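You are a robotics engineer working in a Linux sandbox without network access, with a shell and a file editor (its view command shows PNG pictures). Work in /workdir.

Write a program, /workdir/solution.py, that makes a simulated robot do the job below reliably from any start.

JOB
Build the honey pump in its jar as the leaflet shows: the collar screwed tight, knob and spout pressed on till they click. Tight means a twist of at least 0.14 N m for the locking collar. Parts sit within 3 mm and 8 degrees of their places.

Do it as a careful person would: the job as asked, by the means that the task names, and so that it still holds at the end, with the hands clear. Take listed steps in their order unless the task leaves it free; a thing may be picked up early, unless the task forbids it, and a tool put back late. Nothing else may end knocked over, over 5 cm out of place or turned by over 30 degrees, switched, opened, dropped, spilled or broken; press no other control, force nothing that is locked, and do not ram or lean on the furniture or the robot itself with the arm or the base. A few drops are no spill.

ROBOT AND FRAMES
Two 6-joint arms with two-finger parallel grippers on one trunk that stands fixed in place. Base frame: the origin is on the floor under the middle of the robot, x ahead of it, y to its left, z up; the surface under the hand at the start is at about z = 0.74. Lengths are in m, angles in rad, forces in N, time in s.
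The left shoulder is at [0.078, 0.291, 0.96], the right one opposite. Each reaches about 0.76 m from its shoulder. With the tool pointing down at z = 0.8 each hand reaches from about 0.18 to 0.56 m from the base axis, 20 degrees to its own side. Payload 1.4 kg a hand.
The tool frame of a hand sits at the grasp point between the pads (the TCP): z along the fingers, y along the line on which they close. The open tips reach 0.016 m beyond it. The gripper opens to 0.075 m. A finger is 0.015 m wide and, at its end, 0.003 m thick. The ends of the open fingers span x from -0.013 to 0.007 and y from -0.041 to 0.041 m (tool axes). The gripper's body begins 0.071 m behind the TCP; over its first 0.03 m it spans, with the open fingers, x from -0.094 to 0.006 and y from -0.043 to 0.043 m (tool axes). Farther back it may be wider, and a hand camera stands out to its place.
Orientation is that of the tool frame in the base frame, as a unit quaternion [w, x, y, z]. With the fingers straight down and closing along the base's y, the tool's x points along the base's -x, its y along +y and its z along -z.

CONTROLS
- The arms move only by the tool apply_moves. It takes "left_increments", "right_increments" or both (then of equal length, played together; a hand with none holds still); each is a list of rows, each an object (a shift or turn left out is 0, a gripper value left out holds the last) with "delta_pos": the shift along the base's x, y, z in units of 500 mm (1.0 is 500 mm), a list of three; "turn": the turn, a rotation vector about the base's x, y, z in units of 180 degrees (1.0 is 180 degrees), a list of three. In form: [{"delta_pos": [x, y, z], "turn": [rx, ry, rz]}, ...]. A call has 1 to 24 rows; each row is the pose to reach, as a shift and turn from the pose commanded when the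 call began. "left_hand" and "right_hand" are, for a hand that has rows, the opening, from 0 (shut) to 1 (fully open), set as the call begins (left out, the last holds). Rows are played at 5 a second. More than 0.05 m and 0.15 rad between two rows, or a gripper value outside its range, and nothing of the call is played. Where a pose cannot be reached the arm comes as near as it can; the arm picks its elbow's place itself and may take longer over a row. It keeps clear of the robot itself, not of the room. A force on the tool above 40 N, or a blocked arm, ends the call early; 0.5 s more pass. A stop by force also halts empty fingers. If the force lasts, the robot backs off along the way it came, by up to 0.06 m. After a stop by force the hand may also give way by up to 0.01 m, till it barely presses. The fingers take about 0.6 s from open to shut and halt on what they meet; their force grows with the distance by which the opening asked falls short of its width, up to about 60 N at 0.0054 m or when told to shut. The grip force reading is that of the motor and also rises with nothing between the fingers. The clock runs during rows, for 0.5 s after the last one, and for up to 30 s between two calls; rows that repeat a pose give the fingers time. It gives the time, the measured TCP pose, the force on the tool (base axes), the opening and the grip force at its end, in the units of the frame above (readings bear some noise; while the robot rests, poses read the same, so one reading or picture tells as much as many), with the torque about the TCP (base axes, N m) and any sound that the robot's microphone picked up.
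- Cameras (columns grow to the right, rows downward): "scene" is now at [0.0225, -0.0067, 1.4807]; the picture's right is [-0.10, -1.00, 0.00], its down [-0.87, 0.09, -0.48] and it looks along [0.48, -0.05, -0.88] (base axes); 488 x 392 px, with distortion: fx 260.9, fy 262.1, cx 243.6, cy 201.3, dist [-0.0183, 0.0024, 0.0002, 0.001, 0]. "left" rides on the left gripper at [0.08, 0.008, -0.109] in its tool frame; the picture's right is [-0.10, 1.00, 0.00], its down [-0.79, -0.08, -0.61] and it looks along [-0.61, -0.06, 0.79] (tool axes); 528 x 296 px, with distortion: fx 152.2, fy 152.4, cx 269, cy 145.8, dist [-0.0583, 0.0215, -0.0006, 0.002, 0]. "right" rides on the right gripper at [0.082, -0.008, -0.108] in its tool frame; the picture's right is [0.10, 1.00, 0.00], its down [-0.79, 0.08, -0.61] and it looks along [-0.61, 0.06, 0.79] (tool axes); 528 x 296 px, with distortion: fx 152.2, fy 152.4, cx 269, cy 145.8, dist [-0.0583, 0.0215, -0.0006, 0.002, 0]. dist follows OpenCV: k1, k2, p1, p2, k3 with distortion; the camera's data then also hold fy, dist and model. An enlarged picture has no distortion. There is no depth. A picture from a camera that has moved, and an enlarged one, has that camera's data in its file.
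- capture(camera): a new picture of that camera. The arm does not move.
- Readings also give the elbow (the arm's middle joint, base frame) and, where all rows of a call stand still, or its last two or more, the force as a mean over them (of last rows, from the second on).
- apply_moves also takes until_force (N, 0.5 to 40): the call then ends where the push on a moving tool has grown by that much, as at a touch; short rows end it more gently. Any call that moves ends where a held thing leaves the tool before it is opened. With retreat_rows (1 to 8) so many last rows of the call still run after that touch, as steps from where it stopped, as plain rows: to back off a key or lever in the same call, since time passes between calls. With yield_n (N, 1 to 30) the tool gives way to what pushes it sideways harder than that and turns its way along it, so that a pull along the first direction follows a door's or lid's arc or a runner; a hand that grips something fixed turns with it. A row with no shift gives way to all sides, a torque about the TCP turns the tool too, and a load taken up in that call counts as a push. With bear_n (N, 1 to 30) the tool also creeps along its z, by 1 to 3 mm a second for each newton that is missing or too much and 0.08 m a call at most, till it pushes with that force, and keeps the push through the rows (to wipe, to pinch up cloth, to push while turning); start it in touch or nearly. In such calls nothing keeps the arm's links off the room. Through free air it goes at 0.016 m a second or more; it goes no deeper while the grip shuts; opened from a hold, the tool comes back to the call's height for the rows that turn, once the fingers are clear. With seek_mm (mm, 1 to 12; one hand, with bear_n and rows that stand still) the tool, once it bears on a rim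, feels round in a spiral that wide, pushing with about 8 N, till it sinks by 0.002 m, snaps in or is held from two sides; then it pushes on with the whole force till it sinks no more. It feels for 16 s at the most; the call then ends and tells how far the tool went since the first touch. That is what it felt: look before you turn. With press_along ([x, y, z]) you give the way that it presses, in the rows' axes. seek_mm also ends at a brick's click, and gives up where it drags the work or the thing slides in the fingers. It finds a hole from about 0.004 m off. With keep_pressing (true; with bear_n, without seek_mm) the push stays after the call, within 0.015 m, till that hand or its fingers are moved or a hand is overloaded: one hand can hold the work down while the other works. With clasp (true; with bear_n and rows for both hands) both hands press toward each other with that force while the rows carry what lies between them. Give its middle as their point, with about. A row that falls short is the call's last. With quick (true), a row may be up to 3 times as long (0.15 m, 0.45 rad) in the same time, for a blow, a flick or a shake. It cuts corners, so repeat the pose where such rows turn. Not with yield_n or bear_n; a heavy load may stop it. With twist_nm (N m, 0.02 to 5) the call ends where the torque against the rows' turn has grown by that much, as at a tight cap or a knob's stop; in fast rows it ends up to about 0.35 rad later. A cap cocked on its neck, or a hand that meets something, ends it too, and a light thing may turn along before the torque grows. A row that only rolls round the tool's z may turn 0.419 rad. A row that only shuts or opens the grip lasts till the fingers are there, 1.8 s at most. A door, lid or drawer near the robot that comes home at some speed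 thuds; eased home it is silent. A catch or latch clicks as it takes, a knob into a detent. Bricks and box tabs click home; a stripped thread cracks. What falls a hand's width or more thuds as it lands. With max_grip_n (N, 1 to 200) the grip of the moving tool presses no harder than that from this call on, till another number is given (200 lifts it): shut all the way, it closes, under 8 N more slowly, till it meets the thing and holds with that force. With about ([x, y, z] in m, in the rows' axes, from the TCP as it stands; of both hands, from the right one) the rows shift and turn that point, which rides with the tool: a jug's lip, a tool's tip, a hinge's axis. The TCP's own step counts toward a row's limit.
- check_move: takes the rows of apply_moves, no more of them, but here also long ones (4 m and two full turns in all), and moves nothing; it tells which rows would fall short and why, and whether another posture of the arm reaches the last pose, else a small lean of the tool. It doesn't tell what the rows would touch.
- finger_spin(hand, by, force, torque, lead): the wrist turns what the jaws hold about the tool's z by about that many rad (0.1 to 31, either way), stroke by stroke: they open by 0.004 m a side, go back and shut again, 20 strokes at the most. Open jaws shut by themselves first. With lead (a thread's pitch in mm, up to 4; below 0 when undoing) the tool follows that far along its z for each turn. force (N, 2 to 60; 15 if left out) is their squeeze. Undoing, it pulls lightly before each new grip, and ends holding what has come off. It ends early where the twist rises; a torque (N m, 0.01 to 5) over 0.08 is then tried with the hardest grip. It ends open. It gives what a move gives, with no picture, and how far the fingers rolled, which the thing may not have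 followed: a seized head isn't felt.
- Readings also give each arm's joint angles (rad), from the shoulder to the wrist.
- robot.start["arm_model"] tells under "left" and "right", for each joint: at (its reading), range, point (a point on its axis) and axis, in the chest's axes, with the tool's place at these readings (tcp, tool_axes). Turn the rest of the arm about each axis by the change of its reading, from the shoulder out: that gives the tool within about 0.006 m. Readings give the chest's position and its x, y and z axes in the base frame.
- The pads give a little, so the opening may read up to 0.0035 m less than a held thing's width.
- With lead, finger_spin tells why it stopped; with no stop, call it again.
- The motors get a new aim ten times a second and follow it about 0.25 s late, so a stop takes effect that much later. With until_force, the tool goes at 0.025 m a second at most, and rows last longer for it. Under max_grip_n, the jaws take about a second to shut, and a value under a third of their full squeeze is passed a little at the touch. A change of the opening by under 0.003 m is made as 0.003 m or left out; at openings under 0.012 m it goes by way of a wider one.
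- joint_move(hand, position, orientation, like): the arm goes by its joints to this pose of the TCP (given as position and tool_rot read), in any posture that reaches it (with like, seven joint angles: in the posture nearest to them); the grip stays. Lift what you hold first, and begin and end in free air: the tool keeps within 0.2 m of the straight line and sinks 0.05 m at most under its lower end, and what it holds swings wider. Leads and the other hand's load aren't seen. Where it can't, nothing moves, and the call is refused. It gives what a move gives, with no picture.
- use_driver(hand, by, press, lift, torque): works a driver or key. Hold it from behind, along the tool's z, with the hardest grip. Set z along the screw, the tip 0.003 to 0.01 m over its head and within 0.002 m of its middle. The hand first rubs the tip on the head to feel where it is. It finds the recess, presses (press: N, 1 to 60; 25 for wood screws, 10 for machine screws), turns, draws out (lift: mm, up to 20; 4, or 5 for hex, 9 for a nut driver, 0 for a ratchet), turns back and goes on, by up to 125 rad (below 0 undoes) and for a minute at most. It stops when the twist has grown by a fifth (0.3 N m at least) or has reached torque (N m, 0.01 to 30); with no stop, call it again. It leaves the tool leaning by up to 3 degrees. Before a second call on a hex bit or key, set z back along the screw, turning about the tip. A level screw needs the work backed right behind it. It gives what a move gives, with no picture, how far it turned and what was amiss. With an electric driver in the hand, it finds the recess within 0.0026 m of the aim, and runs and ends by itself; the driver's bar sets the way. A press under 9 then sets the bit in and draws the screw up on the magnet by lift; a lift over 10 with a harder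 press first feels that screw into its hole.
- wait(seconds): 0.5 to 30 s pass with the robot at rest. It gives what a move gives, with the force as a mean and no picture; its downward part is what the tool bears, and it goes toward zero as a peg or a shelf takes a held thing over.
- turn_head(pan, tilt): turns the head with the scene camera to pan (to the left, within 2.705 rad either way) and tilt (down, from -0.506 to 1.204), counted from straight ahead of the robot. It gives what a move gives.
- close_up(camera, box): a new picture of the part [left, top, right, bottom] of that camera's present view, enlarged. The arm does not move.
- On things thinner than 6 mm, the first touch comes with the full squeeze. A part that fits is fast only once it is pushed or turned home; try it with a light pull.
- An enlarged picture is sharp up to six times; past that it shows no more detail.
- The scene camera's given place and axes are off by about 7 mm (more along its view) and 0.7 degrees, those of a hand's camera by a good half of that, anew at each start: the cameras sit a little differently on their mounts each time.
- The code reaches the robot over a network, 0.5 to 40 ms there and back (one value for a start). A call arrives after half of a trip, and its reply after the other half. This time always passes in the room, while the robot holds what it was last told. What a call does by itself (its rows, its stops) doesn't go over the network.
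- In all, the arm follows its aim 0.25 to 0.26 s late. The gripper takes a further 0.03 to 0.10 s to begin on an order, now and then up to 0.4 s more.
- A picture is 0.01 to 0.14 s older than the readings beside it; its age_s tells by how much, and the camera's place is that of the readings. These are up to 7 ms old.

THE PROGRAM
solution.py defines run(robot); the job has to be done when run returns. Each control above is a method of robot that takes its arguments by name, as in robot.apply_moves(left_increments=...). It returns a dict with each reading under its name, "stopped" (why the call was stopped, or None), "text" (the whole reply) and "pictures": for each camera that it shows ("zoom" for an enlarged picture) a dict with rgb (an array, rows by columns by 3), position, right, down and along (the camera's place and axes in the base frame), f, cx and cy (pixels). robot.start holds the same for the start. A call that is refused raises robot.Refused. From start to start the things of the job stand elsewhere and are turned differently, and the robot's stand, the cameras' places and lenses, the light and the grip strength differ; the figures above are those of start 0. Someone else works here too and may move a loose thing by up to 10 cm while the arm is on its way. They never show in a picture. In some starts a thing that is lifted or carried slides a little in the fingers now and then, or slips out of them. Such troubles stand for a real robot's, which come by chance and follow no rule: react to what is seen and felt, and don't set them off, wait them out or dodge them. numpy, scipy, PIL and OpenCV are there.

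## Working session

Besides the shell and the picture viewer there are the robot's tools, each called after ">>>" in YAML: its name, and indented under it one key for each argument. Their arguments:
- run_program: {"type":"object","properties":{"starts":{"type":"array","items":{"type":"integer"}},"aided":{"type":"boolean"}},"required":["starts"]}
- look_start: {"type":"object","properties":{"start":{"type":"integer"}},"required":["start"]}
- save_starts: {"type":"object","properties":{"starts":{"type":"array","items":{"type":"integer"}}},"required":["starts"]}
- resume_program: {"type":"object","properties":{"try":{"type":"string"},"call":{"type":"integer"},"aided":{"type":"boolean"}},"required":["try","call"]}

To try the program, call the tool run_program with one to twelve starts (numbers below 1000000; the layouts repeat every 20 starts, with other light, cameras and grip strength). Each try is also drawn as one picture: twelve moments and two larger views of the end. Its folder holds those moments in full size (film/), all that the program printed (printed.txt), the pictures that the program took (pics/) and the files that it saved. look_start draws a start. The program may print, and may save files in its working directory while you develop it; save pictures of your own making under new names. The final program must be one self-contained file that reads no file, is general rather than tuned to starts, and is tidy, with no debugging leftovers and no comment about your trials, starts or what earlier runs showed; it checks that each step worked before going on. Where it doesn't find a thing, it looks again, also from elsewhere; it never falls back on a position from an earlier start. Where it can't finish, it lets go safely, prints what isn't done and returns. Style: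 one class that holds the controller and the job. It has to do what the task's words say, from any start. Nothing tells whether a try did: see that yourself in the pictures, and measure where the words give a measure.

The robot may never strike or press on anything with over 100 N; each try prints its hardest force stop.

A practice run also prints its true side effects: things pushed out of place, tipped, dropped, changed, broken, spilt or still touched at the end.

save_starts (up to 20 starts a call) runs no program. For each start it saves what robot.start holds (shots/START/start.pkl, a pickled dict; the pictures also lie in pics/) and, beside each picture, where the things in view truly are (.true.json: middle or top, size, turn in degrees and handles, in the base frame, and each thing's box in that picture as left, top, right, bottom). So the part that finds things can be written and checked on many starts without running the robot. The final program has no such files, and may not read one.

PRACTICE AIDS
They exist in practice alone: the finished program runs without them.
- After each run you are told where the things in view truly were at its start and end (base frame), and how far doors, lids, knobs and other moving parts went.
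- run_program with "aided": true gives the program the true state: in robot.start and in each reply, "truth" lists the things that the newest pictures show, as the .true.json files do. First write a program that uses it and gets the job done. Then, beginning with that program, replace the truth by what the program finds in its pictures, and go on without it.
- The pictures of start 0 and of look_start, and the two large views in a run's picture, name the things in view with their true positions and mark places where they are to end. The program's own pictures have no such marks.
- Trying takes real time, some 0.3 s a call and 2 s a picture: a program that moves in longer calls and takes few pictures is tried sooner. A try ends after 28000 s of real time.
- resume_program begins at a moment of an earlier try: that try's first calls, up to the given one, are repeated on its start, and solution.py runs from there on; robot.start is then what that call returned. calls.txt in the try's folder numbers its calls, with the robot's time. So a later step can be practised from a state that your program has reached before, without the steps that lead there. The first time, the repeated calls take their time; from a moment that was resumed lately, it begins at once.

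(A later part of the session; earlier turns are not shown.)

```bash
cd /workdir; cat src/k_handle.py src/l_job.py
```

```text
    # ---- handling

    def pick(self, part, plan):
        """Takes hold of a part; gives the arm that has it."""
        if not np.isfinite(plan.cost):
            raise RuntimeError(f"no hand can get at the {part.name}")
        arm, grip = plan.arm, plan.grip @ plan.skew
        planned = placed(part.chain) @ grip
        part.tried.append(planned[:3, 2])
        self.set_fingers(arm, plan.width + plan.spare)
        way = planned[:3, 2] if plan.along else -Z
        self.travel(arm, pose(-APPROACH * way) @ planned)
        if not self.confirm(arm, part) or length(twist(planned, placed(part.chain) @ grip) * REACH) > 8 * MM:
            raise RuntimeError(f"the {part.name} was not where it had been")
        tool = placed(part.chain) @ grip
        # On the board's edge, the finger on the low side has to touch first, or the part is pushed off.
        sides = ground(carry(tool, np.outer((plan.width / 2, -plan.width / 2), Y) + 8 * MM * Z))
        self.close_in(arm, tool @ pose(2.5 * MM * np.sign(sides[0] - sides[1]) * Y), way)
        self.grasp(arm, plan.width, part.force)
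        slip = twist(tool, arm.tool.pose) * (1, 0, 1, 0, 1, 0)
        held = node(inverse(twisted(plan.grip, slip)), 2 * MM, 3 * DEG)
        arm.part, part.width, part.chain, part.views, part.guesses = part, arm.width, (arm.tool, held), [], []
        return arm

    def drag(self, part):
        """Draws a part to a better place with the shut fingertips on top of it; tells whether there was a way."""
        plan = self.plan_drag(part)
        if plan:
            arm, tool, shift = plan
            self.set_fingers(arm, 0)
            self.travel(arm, pose(HOVER * Z) @ tool)
            self.line_up(arm, pose(4 * MM * Z) @ tool, -Z, 1.5 * MM, 15 * MM * Z)
            self.glide(arm, pose(-2 * MM * Z) @ tool, 0.1)
            arm.push = 2.0
            self.glide(arm, pose(shift - 2 * MM * Z) @ tool, 0.15)
            arm.push = 0.0
            self.glide(arm, pose(shift + HOVER * Z) @ tool)
            part.chain, part.views, part.tried = (node(pose(shift) @ placed(part.chain), 3 * MM, 5 * DEG),), [], []
        return bool(plan)

    def close_in(self, arm, tool, way):
        """Brings the open fingers along a way to a grip."""
        for back, within in (0.6 * APPROACH, 2.5 * MM), (0, 1.2 * MM):
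            self.glide(arm, pose(-back * way) @ tool)
            self.line_up(arm, pose(-back * way) @ tool, way, within)

    def grasp(self, arm, width, force):
        """Shuts the fingers gently, and then firmly if they have met something of this width."""
        self.set_fingers(arm, 0, 8)
        if abs(arm.width - width) > 3.5 * MM:
            self.back_off(arm, width + SPARE)
            raise RuntimeError("the fingers missed the part")
        self.set_fingers(arm, 0, force)

    def lift(self, arm):
        """Raises the held part straight up, clear of what it stood on."""
        held, top = self.held_pose(arm), self.gate_pose(arm.part.seat.gates[0])[2, 3] + HOVER
        self.glide(arm, pose((top - held[2, 3] if on_pump(held) else LIFT) * Z) @ true_links(arm, arm.wanted)[6])

    def back_off(self, arm, opening):
        """Opens the fingers and draws the hand back along them."""
        self.set_fingers(arm, opening)
        self.glide(arm, arm.tool.pose @ pose(-APPROACH * Z))

    def let_go(self, arm):
        part, arm.part = arm.part, None
        part.chain = node(arm.tool.pose @ part.chain[1].pose, 3 * MM, 5 * DEG),
        self.back_off(arm, arm.width + RELEASE + 1 * MM)

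    def held_pose(self, arm):
        return arm.tool.pose @ arm.part.chain[1].pose

    def measure(self, arm, around, radius, helpers=(), hosts=()):
        """Places the held part in the hand, and what it is to go on, by all cameras that can see them."""
        part, held = arm.part, arm.part.chain[1]
        hands = [arm, *helpers]
        views = [view for hand in hands for view in self.look(hand, around, radius)]
        views.append(self.snap(self.scene, around, radius))
        zooms = views[1::2] + views[-1:]
        pivots = [0] if "ball" in part.name else steps(-24, 24, 2)
        slips = twist_grid(steps(-12, 12, 1.5), [0], steps(-12, 12, 1.5), [0], pivots, [0])
        pad = pose(8 * MM * Z)
        slips, doubt = pad @ twisted(np.eye(4), slips) @ inverse(pad), length(slips / np.repeat([8 * MM, 16 * DEG], 3))
        motions = arm.tool.pose @ slips @ inverse(arm.tool.pose)
        scores = sum(try_motions(view, motions, max(1.0, 0.7 * MM * view.size[1] / 2 / radius), [part.name])
                     for view in zooms)
        held.pose = held.prior = slips[(scores - 0.04 * doubt).argmax()] @ held.pose
        nodes = [held, self.scene.chain[0], *[hand.tool for hand in helpers]]
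        nodes += [host.chain[0] for host in hosts if host.chain]
        names = [part.name, *LANDMARKS, *[host.name for host in hosts]]
        fit(views, nodes, np.array([1.5, 1, 0.6, 0.3, 0]) * MM, names)
        for link in nodes[2 + len(helpers):]:
            link.prior = link.pose
        return zooms

    def attend(self, arm, point, descent):
        """Sends the free hand to watch a point from across the line of sight of this arm, which is to descend."""
        helper, own = self.other(arm), unit(point - placed(arm.chain)[:3, 3])
        lowered = [thing(item.name, item.shape, node(pose(-descent * Z)), *item.chain, margin=5 * MM)
                   for item in arm.things]

        def worth(sights):
            return np.abs(np.cross(sights[:, :3, 2], own)[:, 2]) + 0.3 * sights[:, 2, 2]
        return [helper] * self.go_to_watch(helper, point, (0.24, 0.28, 0.33, 0.4), worth, lowered)

    def tool_over(self, arm, gate, turn, height):
        """The tool's pose with the held part so high over a gate."""
        return pose(height * Z) @ self.gate_pose(gate) @ turn @ inverse(arm.part.chain[1].pose)

    def offset(self, arm, gate, turn):
        """How far the held part is from entering a gate."""
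        mouth = carry(placed(gate.host.chain), gate.point)
        return carry(arm.tool.pose @ inverse(self.tool_over(arm, gate, turn, 0)), mouth) - mouth

    def align(self, arm, gate, turn, helpers):
        """Brings the held part to just over a gate."""
        part = arm.part
        for allowed in np.array([1.2, 1.2, 1.6, 2]) * gate.within:
            mouth = carry(placed(gate.host.chain), gate.point)
            middle = (mouth + carry(self.held_pose(arm), part.shape.middle)) / 2
            self.measure(arm, middle, 0.8 * part.shape.reach + 25 * MM, helpers, [gate.host])
            miss, tool = self.offset(arm, gate, turn), self.tool_over(arm, gate, turn, 5 * MM)
            if length(miss[:2]) < allowed and miss[2] < 9 * MM:
                return
            if miss[2] > 12 * MM:
                self.glide(arm, tool)
            point = carry(inverse(self.tool_over(arm, gate, turn, 0)), carry(placed(gate.host.chain), gate.point))
            self.line_up(arm, tool, -Z, gate.within, point)
            if gate.within > 1.2 * MM:
                return

    def seek(self, arm, force=5):
        """Feels round on a rim till the held part sinks in."""
        self.send(arm, [arm.aim] * 2, bear_n=force, seek_mm=4, press_along=[0, 0, -1])

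    def put(self, arm, turn, depth):
        """Lowers the held part through the gates of its seat, watched by the other hand."""
        gates = arm.part.seat.gates
        self.travel(arm, self.tool_over(arm, gates[0], turn, HOVER))
        descent = self.held_pose(arm)[2, 3] - self.gate_pose(gates[-1])[2, 3] + depth
        helpers = self.attend(arm, carry(placed(gates[-1].host.chain), gates[-1].point).clip((-1, -1, 0.1)), descent)
        for gate in gates:
            for _ in range(4):
                self.align(arm, gate, turn, helpers)
                below = min(depth, 9 * MM)
                self.glide(arm, self.tool_over(arm, gate, turn, -below), 0.06)
                if self.offset(arm, gate, turn)[2] > 5.5 * MM - below:
                    self.seek(arm)
                if self.offset(arm, gate, turn)[2] < 5.5 * MM - below:
                    break
                self.glide(arm, self.tool_over(arm, gate, turn, 12 * MM))
            else:
                raise RuntimeError(f"the {arm.part.name} did not go in")
        if depth > below:
            self.glide(arm, self.tool_over(arm, gate, turn, -depth), 0.15)
        return helpers

    def press(self, arm):
        """Pushes the held part home, harder by steps and then rocking it, till it clicks or the arm can do no more."""
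        part, gate = arm.part, arm.part.seat.gates[-1]
        offs = length(twist(self.gate_pose(gate) @ part.symmetries, self.held_pose(arm))[:, 3:])
        turn, rocks = part.symmetries[offs.argmin()], [spin(axis, 2.5 * DEG) for axis in (Y, -Y, X, -X)]
        arm.push = 33
        while np.abs(yielding(arm, arm.wanted)).max() > MOST_YIELD:
            arm.push -= 1
        efforts = [(push, np.eye(4)) for push in range(arm.push, 7, -3)][::-1] + [(arm.push, rock) for rock in rocks]
        for push, rock in efforts:
            arm.push = push
            if self.clicked or not self.glide(arm, self.tool_over(arm, gate, rock @ turn, -part.seat.depths[0])):
                break
        arm.push = 0.0
        self.glide(arm, self.tool_over(arm, gate, turn, part.seat.height - self.gate_pose(gate)[2, 3]))

    # ---- the job

    def set_seats(self):
        """For each part: the gates that it passes, how deep it may be let go, and the height at which it rests."""
        kit, jar = self.kit, Record(name="jar", chain=())

        def gate(host, point, height, within):
            return Record(host=host, point=np.multiply(point, MM), height=height * MM, within=within * MM)

        def seat(height, depths, *gates, clicks=False, shades=None, play=((0.8, 0.8, 3), 2.5)):
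            return Record(height=height * MM, depths=np.multiply(depths, MM), gates=gates, clicks=clicks, shades=shades,
                          play=(np.multiply(play[0], MM), np.multiply(play[1], DEG)))
        barrel, outlet, rod = (kit.body, (*BARREL, 112)), (kit.body, (*OUTLET, 103.7)), (kit.plunger, (0, 0, 85))
        kit.body.seat = seat(4.3, [16], gate(jar, (0, 0, JAR_TOP), 0, 6), gate(jar, (0, 0, 18), 0, 1.5),
                             play=((0.6, 0.6, 0.05), (0.05, 0.05, 1)))
        kit.first_ball.seat = seat(20, [-4, -8], gate(*barrel, -8, 2.5), shades=(3, 13.8))
        kit.second_ball.seat = seat(20, [-4, -8], gate(*outlet, -8, 2), shades=(3, 10.7))
        kit.spring.seat = seat(28, [30, 22, 15], gate(*barrel, 0, 0.6), shades=(10.6, 13.8))
        kit.plunger.seat = seat(83, [35, 25], gate(*barrel, 0, 0.4))
        kit.lid.seat = seat(90.3, [26, 20, 14], gate(kit.body, (0, 7, 165), 0, 3), gate(kit.body, (0, 0, 112), 0, 0.6))
        kit.collar.seat = seat(100.2, [14, 10], gate(*rod, 23, 1), gate(*barrel, 0, 0.6))
        kit.ring.seat = seat(120.4, [25, 18, 12], gate(*rod, 0, 0.8))
        kit.knob.seat = seat(158, [11], gate(*rod, 0, 0.6), clicks=True)
        kit.spout.seat = seat(108.4, [17], gate(*outlet, -16, 0.8), clicks=True)

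    def holding(self, arm):
        """The grip as it now is."""
        return Record(tools=inverse(arm.part.chain[1].pose)[None], widths=np.array([arm.width]))

    def holder(self, part):
        return next((arm for arm in self.arms if arm.part is part), None)

    def set_down(self, arm, spots, costs=0.0, limit=np.inf):
        """Sets the held part down at the best of some spots, if that costs less than a limit."""
        part = arm.part
        frames = spots[:, None] @ part.symmetries
        costs = self.hold_costs(arm, frames, self.holding(arm), self.standing(part))[..., 0].T + costs
        if costs.min(initial=np.inf) >= limit:
            return False
        tool = frames[np.unravel_index(costs.T.argmin(), costs.T.shape)] @ inverse(part.chain[1].pose)
        self.travel(arm, pose(LIFT * Z) @ tool)
        self.glide(arm, pose(8 * MM * Z) @ tool)
        self.glide(arm, pose(-1 * MM * Z) @ tool, 0.06)
        self.let_go(arm)
        return True

    def bring(self, part):
        """Gets a part into a hand that can put it on its seat; gives the arm, the part's turn and its depth."""
        for _ in range(5):
            if not self.holder(part):
                self.locate(part)
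                plan = self.plan_pick(part)
                if (plan.risk > 6 or plan.cost > 25) and self.drag(part):
                    continue
                self.lift(self.pick(part, plan))
                part.tried.pop()
            arm = self.holder(part)
            self.measure(arm, carry(self.held_pose(arm), part.shape.middle), part.shape.reach + 25 * MM)
            costs = self.seat_costs(arm, part, self.holding(arm))[..., 0]
            if costs.min() > 20 and self.set_down(arm, *self.detours(part, self.direct_costs(part))[:2], costs.min()):
                continue
            if np.isfinite(costs.min()):
                depth, turn = np.unravel_index(costs.argmin(), costs.shape)
                return arm, part.symmetries[turn], part.seat.depths[depth]
        raise RuntimeError(f"no grip was found with which the {part.name} goes in")

    def peer(self, part):
        """Looks down a tube for a part: the metal that it shades is as bright as the tube's rim while it is bare."""
        gate, rest = part.seat.gates[0], self.rest_pose(part)
        mouth, (inner, outer) = carry(placed(gate.host.chain), gate.point), part.seat.shades
        for arm in self.view_closely(mouth, (0.17, 0.2, 0.24), lambda sights: -40 * sights[:, 2, 2],
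                                     squints=steps(-40, 40, 20) * DEG):
            view = self.look(arm, mouth, 30 * MM)[1]
            shaded = carry(rest, hoop(inner, 0) * MM)
            shaded = shaded[~hidden(placed(view.chain)[:3, 3], shaded, view.things, start=50 * MM)]
            self.shown = view, shaded, mouth + hoop(outer, 0) * MM
            if len(shaded):
                return colours(view, shaded).mean() < 0.32 * colours(view, self.shown[2]).mean()
        return False

    def seated(self, part, hands=()):
        """Whether the cameras show a part on its seat; one that is yet to click may stand a little proud."""
        rest = self.rest_pose(part)
        if part.seat.shades:
            part.chain = ()
            return self.peer(part)
        hands = hands or self.view_closely(carry(rest, part.shape.middle).clip((-1, -1, 0.1)), (0.2, 0.25, 0.3),
                                           lambda sights: -np.abs(sights[:, 2, 2] + 0.6))
        if not self.watch(part, rest, hands):
            return False
        proud = 2 * (part.seat.clicks and not self.clicked)
        off = twist(rest, placed(part.chain)) / np.r_[np.array([3, 3, 3 + proud]) * MM, np.array([6, 6, 5]) * DEG]
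        return np.abs(off[:5 if part.round else 6]).max() < 1

    def leave(self, arm, helpers=()):
        """Leaves the held part on its seat, pressed if it clicks, and sees that it is there."""
        part = arm.part
        if part.seat.clicks:
            self.press(arm)
        self.let_go(arm)
        if not self.seated(part, [arm, *helpers]):
            raise RuntimeError(f"the {part.name} is not home")

    def install(self, part):
        """Puts a part on its seat; if it doesn't click by the grip that brought it, it is gripped anew."""
        elsewhere = not part.offered or self.holder(part) or (part.chain and not on_pump(placed(part.chain)))
        if elsewhere or not self.seated(part):
            arm, turn, depth = self.bring(part)
            self.clicked, part.offered = False, True
            self.leave(arm, self.put(arm, turn, depth))
        if part.seat.clicks and not self.clicked:
            self.leave(self.pick(part, self.plan_pick(part)))
            if not self.clicked:
                raise RuntimeError(f"the {part.name} has not clicked")
        part.done = True

    def twist_test(self, arm, stroke):
        """The twist that the collar stands in a short turn, beyond what that turn takes with open fingers."""
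        twists = []
        for opening in COLLAR_WIDTH + RELEASE, 0:
            self.drive(arm, stroke[:1])
            self.set_fingers(arm, opening, 40)
            self.drive(arm, stroke[1:2], 0.2)
            twists.append(self.reply[arm.name + "_ft_torque"][2])
        self.set_fingers(arm, COLLAR_WIDTH + RELEASE)
        return twists[1] - twists[0]

    def turn_collar(self, arm, stroke):
        """One stroke and the way back with open fingers; gives the twist at its end, infinite if it was stopped."""
        self.grasp(arm, COLLAR_WIDTH, 28)
        arm.push = 4.0
        free = self.drive(arm, stroke[::2], 0.9, twist_nm=0.2)
        felt = self.reply[arm.name + "_ft_torque"][2] if free else np.inf
        arm.push = 0.0
        self.set_fingers(arm, COLLAR_WIDTH + RELEASE)
        reached = length(stroke - arm.angles).argmin()
        self.drive(arm, [*stroke[reached:0:-2], stroke[0]])
        return felt

    def tighten(self, collar):
        """Screws the collar down till it is tight."""
        arm, grips = self.plan_strokes()
        self.set_fingers(arm, COLLAR_WIDTH + RELEASE)
        home = pose(np.r_[self.rest_pose(collar)[:2, 3], COLLAR_HOME])
        self.travel(arm, home @ grips[0] @ pose(-APPROACH * Z))
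        self.look(arm, home[:3, 3], 50 * MM)
        self.close_in(arm, home @ grips[0], grips[0, :3, 2])
        stroke, felt = np.array([motor_angles(arm, home @ grip) for grip in grips]), []
        for count in range(400 // len(stroke)):
            felt.append(self.turn_collar(arm, stroke))
            if (count % 6 == 5 or felt[-1] > min(felt + [1]) + 0.1) and self.twist_test(arm, stroke) > TIGHT:
                break
        else:
            raise RuntimeError("the collar does not come tight")
        self.back_off(arm, COLLAR_WIDTH + RELEASE)
        collar.seat.height = COLLAR_HOME
        if not self.seated(collar):
            raise RuntimeError("the collar is tight, but not down on the lid")

    def stand_down(self):
        """Clears the hands from the work; what they hold is set down on the board."""
        for arm in self.arms:
            arm.push = 0.0
            with contextlib.suppress(*self.troubles):
                if arm.part:
                    self.lift(arm)
                    self.set_down(arm, self.free_spots(arm.part, arm.part.rests))
                elif self.gaps(arm, arm.angles[None], self.standing())[0] < 10 * MM:
                    self.back_off(arm, arm.width + RELEASE)
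        for arm in self.arms:
            with contextlib.suppress(*self.troubles):
                self.park(arm)

    def persist(self, step, *arguments):
        """Tries a step till it works; tells whether it did."""
        for _ in range(ATTEMPTS):
            try:
                step(*arguments)
                return True
            except self.troubles as trouble:
                print(f"Trouble: {trouble}.")
                self.stand_down()
        return False

    def build(self):
        tasks = [("find the kit", self.find_kit), ("find the parts", self.find_parts)]
        for part in self.parts:
            tasks.append((f"fit the {part.name}", self.install, part))
            if part is self.kit.collar:
                tasks.append(("tighten the collar", self.tighten, part))
        while tasks and self.persist(*tasks[0][1:]):
            tasks.pop(0)
        self.stand_down()
        print("Not done: " + ", ".join(task[0] for task in tasks) if tasks else "The pump is built.")


def run(robot):
    HoneyPump(robot).build()
```

```bash
cd /workdir; cat src/d_vision.py
```

```text
# ---------------------------------------------------------------- seeing
# A node is a pose that a fit may change; a thing is a shape at the end of a chain of nodes.

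def node(frame, shift=None, turn=None):
    """A pose, with its uncertainty along and about its own axes (none: it is held fixed)."""
    made = Record(pose=frame.copy(), prior=frame.copy(), weight=None)
    if shift is not None:
        made.weight = np.diag(1 / np.r_[np.ones(3) * shift, np.ones(3) * turn] ** 2)
    return made


def placed(chain):
    frame = np.eye(4)
    for link in chain:
        frame = frame @ link.pose
    return frame


def thing(name, form, *chain, margin=0.0):
    return Record(name=name, shape=form, chain=chain, margin=margin)


def told_camera(picture):
    axes = np.c_[picture["right"], picture["down"], picture["along"]]
    return pose(picture["position"], Rotation.from_matrix(axes).as_matrix())


def zoom_box(lens, point, radius):
    """The box of a camera's picture that holds a ball, which is given in the camera's frame."""
    size = np.array(lens["rgb"].shape[1::-1])
    depth = max(point[2], 0.05)
    slope = np.clip(point[:2] / depth, -1.8, 1.8)
    bulge = np.polyval([lens["dist"][1], lens["dist"][0], 1], slope @ slope) if "dist" in lens else 1
    half = size * np.clip(lens["f"] * radius * length(point) / depth ** 2 / size[1], 1 / 12, 1 / 2)
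    middle = np.clip(lens["f"] * bulge * slope + (lens["cx"], lens["cy"]), half, size - half)
    return np.r_[middle - half, middle + half].round().astype(int).tolist()


def make_view(picture):
    rgb = np.ascontiguousarray(picture["rgb"])
    focal = np.array([picture["f"], picture.get("fy", picture["f"])])
    centre = np.array([picture["cx"], picture["cy"]]) - 0.5
    if picture.get("dist") is not None:
        lens = np.array([[focal[0], 0, centre[0]], [0, focal[1], centre[1]], [0, 0, 1]])
        maps = cv2.initUndistortRectifyMap(lens, np.array(picture["dist"], float), None, lens,
                                           rgb.shape[1::-1], cv2.CV_32FC1)
        rgb = cv2.remap(rgb, *maps, cv2.INTER_CUBIC, borderMode=cv2.BORDER_REPLICATE)
    smooth = cv2.GaussianBlur(rgb.astype(np.float32), (0, 0), 0.6)
    across, down = (cv2.Scharr(smooth, -1, *way, scale=1 / 32) for way in ((1, 0), (0, 1)))
    tensor = np.dstack([(across * across).mean(2), (across * down).mean(2), (down * down).mean(2)])
    tensor /= (cv2.GaussianBlur(smooth.mean(2), (0, 0), 1.5)[..., None] + 25) / 150
    grain = np.sqrt(np.percentile(tensor[..., 0] + tensor[..., 2], 30))
    told = told_camera(picture)
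    return Record(rgb=rgb, focal=focal, centre=centre, size=np.array(rgb.shape[1::-1]), tensor=tensor,
                  faint=max(1.5, 2.5 * grain), told=told, chain=(node(told),), things=[])


def project(view, points):
    """Pixels of points that are given in the camera's own frame."""
    return points[..., :2] / np.maximum(points[..., 2:], 1e-4) * view.focal + view.centre


def span(planes, eye, rays, margin):
    """Where rays from the eye enter and leave a convex solid, in parts of their length."""
    rate = rays @ planes[:, :3].T
    cut = -(planes[:, :3] @ eye + planes[:, 3] + margin) / np.where(np.abs(rate) < 1e-12, 1e-12, rate)
    return np.where(rate < -1e-12, cut, -np.inf).max(1), np.where(rate < -1e-12, np.inf, cut).min(1)


def hidden(eye, points, things, margin=0.3 * MM, start=0.0):
    """Which points the things hide from the eye; the first stretch of each ray may be left out."""
    blocked = np.zeros(len(points), bool)
    for other in (other for other in things if other.shape.opaque):
        back = inverse(placed(other.chain))
        origin = carry(back, eye)
        rays = carry(back, points) - origin
        lengths = (rays * rays).sum(1)
        for piece in other.shape.solids:
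            way = piece.middle - origin
            near = np.flatnonzero(~blocked & (way @ way - (rays @ way) ** 2 / lengths < piece.reach ** 2))
            if len(near):
                enter, leave = span(piece.planes, origin, rays[near], margin)
                enter, leave = np.maximum(enter, start / np.sqrt(lengths[near])), np.minimum(leave, 1)
                hit = enter < leave
                for hole in piece.holes:
                    first, last = span(hole, origin, rays[near], -margin)
                    hit &= (first > enter) | (last < leave)
                blocked[near[hit]] = True
    return blocked


def contour(form, eye):
    """The points and tangents of a shape's outline, seen from a point in its own frame."""
    points, tangents, radii = form.edges[:, :3], form.edges[:, 3:6], form.edges[:, 6:]
    toward = eye - points
    toward -= tangents * (toward * tangents).sum(1, keepdims=True)
    lean = np.minimum(radii / length(toward)[:, None], 1)
    toward = unit(toward)
    middle = points + radii * lean * toward
    aside = radii * np.sqrt(1 - lean ** 2) * np.cross(tangents, toward)
    round_ones = radii[:, 0] > 0
    return np.vstack([middle + aside, (middle - aside)[round_ones]]), np.vstack([tangents, tangents[round_ones]])


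def outline(view, item, others):
    """The visible outline of a thing: points in the world, their pixels and normals."""
    camera, frame = placed(view.chain), placed(item.chain)
    points, tangents = contour(item.shape, carry(inverse(frame), camera[:3, 3]))
    points, tangents = carry(frame, points), tangents @ frame[:3, :3].T @ camera[:3, :3]
    local = carry(inverse(camera), points)
    pixels = project(view, local)
    along = tangents[:, :2] - local[:, :2] * tangents[:, 2:] / np.maximum(local[:, 2:], 1e-4)
    keep = np.flatnonzero((local[:, 2] > 0.02) & (pixels > 3).all(1) & (pixels < view.size - 4).all(1)
                          & (length(along) > 0.25))
    keep = keep[~hidden(camera[:3, 3], points[keep], others, start=50 * MM)]
    return points[keep], pixels[keep], unit(along[keep, ::-1] * (1, -1))


def edge_marks(view, pixels, normals, reach):
    """Along each normal: the places (pixels) and worths (0 to 1) of the picture's edges."""
    steps = np.arange(-reach - 1, reach + 2, dtype=np.float32)
    grid = (pixels[:, None] + steps[:, None] * normals[:, None]).astype(np.float32)
    side = (normals[:, None, ::-1] * (1.3, -1.3)).astype(np.float32)
    tensor = sum(cv2.remap(view.tensor, grid + k * side, None, cv2.INTER_LINEAR) for k in (-1, 0, 1)) / 3
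    nx, ny = normals[:, :1], normals[:, 1:]
    power = np.maximum(tensor[..., 0] * nx * nx + 2 * tensor[..., 1] * nx * ny + tensor[..., 2] * ny * ny, 0)
    aligned = power / (tensor[..., 0] + tensor[..., 2] + 1e-6)
    level = np.sqrt(power)
    before, here, after = level[:, :-2], level[:, 1:-1], level[:, 2:]
    worth = np.clip(1 - view.faint / (here + 1e-6), 0, 1) * np.clip(4 * aligned[:, 1:-1] - 2.6, 0, 1)
    worth *= (here >= before) & (here > after)
    places = steps[1:-1] + np.clip((before - after) / (2 * (before - 2 * here + after) - 1e-6), -0.5, 0.5)
    best = np.argsort(-worth / (1 + np.abs(places) / reach), axis=1)[:, :6]
    return np.take_along_axis(places, best, 1), np.take_along_axis(worth, best, 1)


def gather(views, free, slack, names):
    """For every outline point: how the free nodes move it, and the edges that lie near it."""
    rows = []
    for view in views:
        camera = placed(view.chain)
        for item in view.things:
            moved = [(link, chain[:k + 1], sign) for chain, sign in ((item.chain, 1), (view.chain, -1))
                     for k, link in enumerate(chain) if id(link) in free
                     and not any(link is other for other in (view.chain if sign > 0 else item.chain))]
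            if not moved or not len(item.shape.edges) or (names and item.name not in names):
                continue
            points, pixels, normals = outline(view, item, view.things)
            if len(points) < 4:
                continue
            local = carry(inverse(camera), points)
            scaled = normals * view.focal / local[:, 2:]
            pull = np.c_[scaled, -(scaled * local[:, :2]).sum(1) / local[:, 2]] @ camera[:3, :3].T
            slopes = np.zeros((len(points), 6 * len(free)))
            for link, chain, sign in moved:
                frame = placed(chain)
                way = sign * pull @ frame[:3, :3]
                column = 6 * free[id(link)]
                slopes[:, column:column + 6] = np.c_[way, np.cross(carry(inverse(frame), points), way)]
            spread = np.clip(slack * view.focal[0] / local[:, 2], 0.8, 14)
            places, worths = edge_marks(view, pixels, normals, int(2 * spread.max()) + 3)
            rows.append((slopes, places, worths, spread, np.full(len(points), min(1, 60 / len(points)) ** 0.5)))
    return [np.concatenate(column) for column in zip(*rows)]


def fit(views, nodes, slacks=(2 * MM, 0.7 * MM, 0), names=None, hold=None):
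    """Moves the nodes till the outlines lie on the pictures' edges; gives the information matrix."""
    free = {id(link): k for k, link in enumerate(nodes)}
    prior = np.zeros((6 * len(nodes),) * 2)
    for k, link in enumerate(nodes):
        prior[6 * k:6 * k + 6, 6 * k:6 * k + 6] = link.weight
    information = prior
    for slack in slacks:
        found = gather(views, free, slack, names)
        if not found:
            break
        slopes, places, worths, spread, share = found
        home = np.concatenate([twist(link.pose, link.prior) for link in nodes])
        step = np.zeros(len(home))
        for narrowing in (1, 1, 0.8, 0.8, 0.6, 0.6, 0.5, 0.5):
            width = np.maximum(spread * narrowing, 0.8)
            belief = worths * np.exp(-0.5 * ((places - (slopes @ step)[:, None]) / width[:, None]) ** 2)
            total = belief.sum(1)
            weights = share * total / (total + 0.15) / (1.5 * width) ** 2
            information = prior + (slopes.T * weights) @ slopes
            aim = (belief * places).sum(1) / (total + 1e-9)
            step = np.linalg.solve(information, prior @ home + slopes.T @ (weights * aim))
        for k, link in enumerate(nodes):
            link.pose = twisted(link.pose, step[6 * k:6 * k + 6])
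        if hold:
            hold()
    return information - prior


def agreement(views, name, tolerance=1.2):
    """The part of a thing's visible outline that lies on edges, and the number of its points."""
    hits = []
    for view in views:
        for item in view.things:
            if item.name == name:
                _, pixels, normals = outline(view, item, view.things)
                if len(pixels):
                    places, worths = edge_marks(view, pixels, normals, 3)
                    hits.append((np.minimum(2 * worths, 1) * np.exp(-0.5 * (places / tolerance) ** 2)).max(1))
    hits = np.concatenate(hits + [[]])
    return (hits.mean() if len(hits) else 0.0), len(hits)


def edge_distances(view, ignored=False):
    """For each of eight directions, every pixel's distance to the nearest edge that faces it."""
    xx, xy, yy = np.moveaxis(view.tensor, 2, 0)
    level, facing = np.sqrt(xx + yy), 0.5 * np.arctan2(2 * xy, xx - yy)
    columns, rows = np.meshgrid(*[np.arange(n, dtype=np.float32) for n in view.size])
    ridge = (level > 1.8 * view.faint) > ignored
    for sign in (-1, 1):
        ridge &= level >= cv2.remap(level, columns + sign * np.cos(facing), rows + sign * np.sin(facing),
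                                    cv2.INTER_LINEAR)
    return np.array([cv2.distanceTransform((~ridge | (np.cos(2 * facing - k * np.pi / 4) < 0.77)).astype(np.uint8),
                                           cv2.DIST_L2, 3) for k in range(8)])


def look_up(maps, pixels, normals):
    """The values of eight maps, one for each direction, at outline pixels (0 outside of the picture)."""
    bins = np.round(np.arctan2(normals[..., 1], normals[..., 0]) * (8 / np.pi)).astype(int) % 8
    size = maps.shape[:0:-1]
    spots = np.clip(pixels + 0.5, -1, size).astype(int)
    inside = (spots.min(-1) > 0) & (spots[..., 0] < size[0]) & (spots[..., 1] < size[1])
    return inside * maps[bins, inside * spots[..., 1], inside * spots[..., 0]]


def try_motions(view, motions, tolerance, names=None, most=120):
    """Scores motions of the named things, given in the world, by how their outlines meet edges."""
    found = [outline(view, item, view.things) for item in view.things
             if len(item.shape.edges) and (not names or item.name in names)]
    found = [[column[thinned(len(column), most)] for column in columns] for columns in found]
    points, _, normals = map(np.concatenate, zip(*found))
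    motions = inverse(placed(view.chain)) @ motions
    local = points @ motions[:, :3, :3].transpose(0, 2, 1) + motions[:, None, :3, 3]
    closeness = 1 / (1 + (edge_distances(view) / tolerance) ** 2)
    return look_up(closeness, project(view, local), normals).sum(1) / (len(points) + 1)


def clearance(frames, balls, things, enough=30 * MM):
    """For each frame: the least gap between the beads that it carries and the things, or some gap well below zero."""
    stack, middle = frames.reshape(-1, 4, 4), (balls[:, :3].min(0) + balls[:, :3].max(0)) / 2
    middles, reach = carry(stack, middle), (length(balls[:, :3] - middle) + balls[:, 3]).max()
    gaps = np.full(len(stack), enough)
    for item in things:
        back, radii = inverse(placed(item.chain)), balls[:, 3] + item.margin
        beyond = box_distance(item.shape, carry(back, middles)) - reach - item.margin
        near = np.flatnonzero((beyond < gaps) & (gaps > -10 * MM))
        points = carry(back @ stack[near], balls[:, :3])
        rows, columns = np.nonzero(box_distance(item.shape, points) - radii < gaps[near, None])
        points, rows, radii = points[rows, columns], near[rows], radii[columns]
        for piece in item.shape.solids if len(rows) else ():
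            close = box_distance(piece, points) - radii < gaps[rows]
            spots = np.c_[points[close], np.ones(close.sum())]
            gap = (piece.planes @ spots.T).max(0)
            for hole in piece.holes:
                gap = np.maximum(gap, -(hole @ spots.T).max(0))
            np.minimum.at(gaps, rows[close], gap - radii[close])
    return gaps.reshape(frames.shape[:-2])


def box_distance(form, points):
    """How far points are outside of the box that holds a shape or a solid."""
    x, y, z = (np.abs(points[..., k] - form.middle[k]) - form.half[k] for k in range(3))
    return np.maximum(np.maximum(x, y), z)


def colours(view, points):
    """The picture's colours at points in the world (black outside of it)."""
    pixels = project(view, carry(inverse(placed(view.chain)), points.reshape(-1, 3))).astype(np.float32)
    return cv2.remap(view.rgb, pixels.reshape(len(points), -1, 2), None, cv2.INTER_LINEAR).reshape(points.shape)


def board_guesses(view):
    """Poses of the kit, in the frame of the view, at which the board covers the most blue."""
    cell, height = 5 * MM, TABLE_HEIGHT + BOARD_THICK * MM
    xs, ys = steps(-0.1, 1.1, cell), steps(-0.8, 0.8, cell)
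    red, green, blue = colours(view, grid(xs, ys, [height]).reshape(len(xs), len(ys), 3)).astype(np.float32).T
    bluish = (((blue - red) > 0.12 * (red + green + blue + 30)) & (blue > green)).T.astype(np.float32) - 0.25
    offsets = grid(steps(-0.34, 0.34, cell), steps(-0.34, 0.34, cell), [0])
    found = []
    for yaw in steps(-45, 45, 3) * DEG:
        x, y, _ = (offsets @ rot(yaw * Z)).T / MM
        inside = (x > BOARD_X[0]) & (x < BOARD_X[1]) & (y > BOARD_Y[0]) & (y < BOARD_Y[1])
        cover = cv2.filter2D(bluish, -1, inside.reshape(137, 137).astype(np.float32) / inside.sum())
        row, column = np.unravel_index(cover.argmax(), cover.shape)
        found.append((cover.max(), pose((xs[row], ys[column], height), rot(yaw * Z))))
    return [frame for cover, frame in sorted(found, key=lambda item: -item[0])[:3] if cover > 0.1]


def lock_on(views, link, motions, slack):
    """Places a camera's node from afar: tries its motions, and refines the best few by the kit's edges."""
    start, best = link.pose, (-1.0, link.pose)
    scores = sum(try_motions(view, start @ inverse(start @ motions), 2.5, LANDMARKS) for view in views)
    for k in np.argsort(-scores)[:4]:
        link.pose = start @ motions[k]
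        fit(views, [link], slack * np.array([1, 0.6, 0.35, 0.2, 0]), LANDMARKS)
        best = max(best, (kit_agreement(views), link.pose), key=lambda item: item[0])
    link.pose = best[1]
    return best[0]


def kit_agreement(views):
    shares, counts = np.transpose([agreement(views, name) for name in LANDMARKS])
    return shares @ np.minimum(counts, 60) / max(np.minimum(counts, 60).sum(), 100)
```

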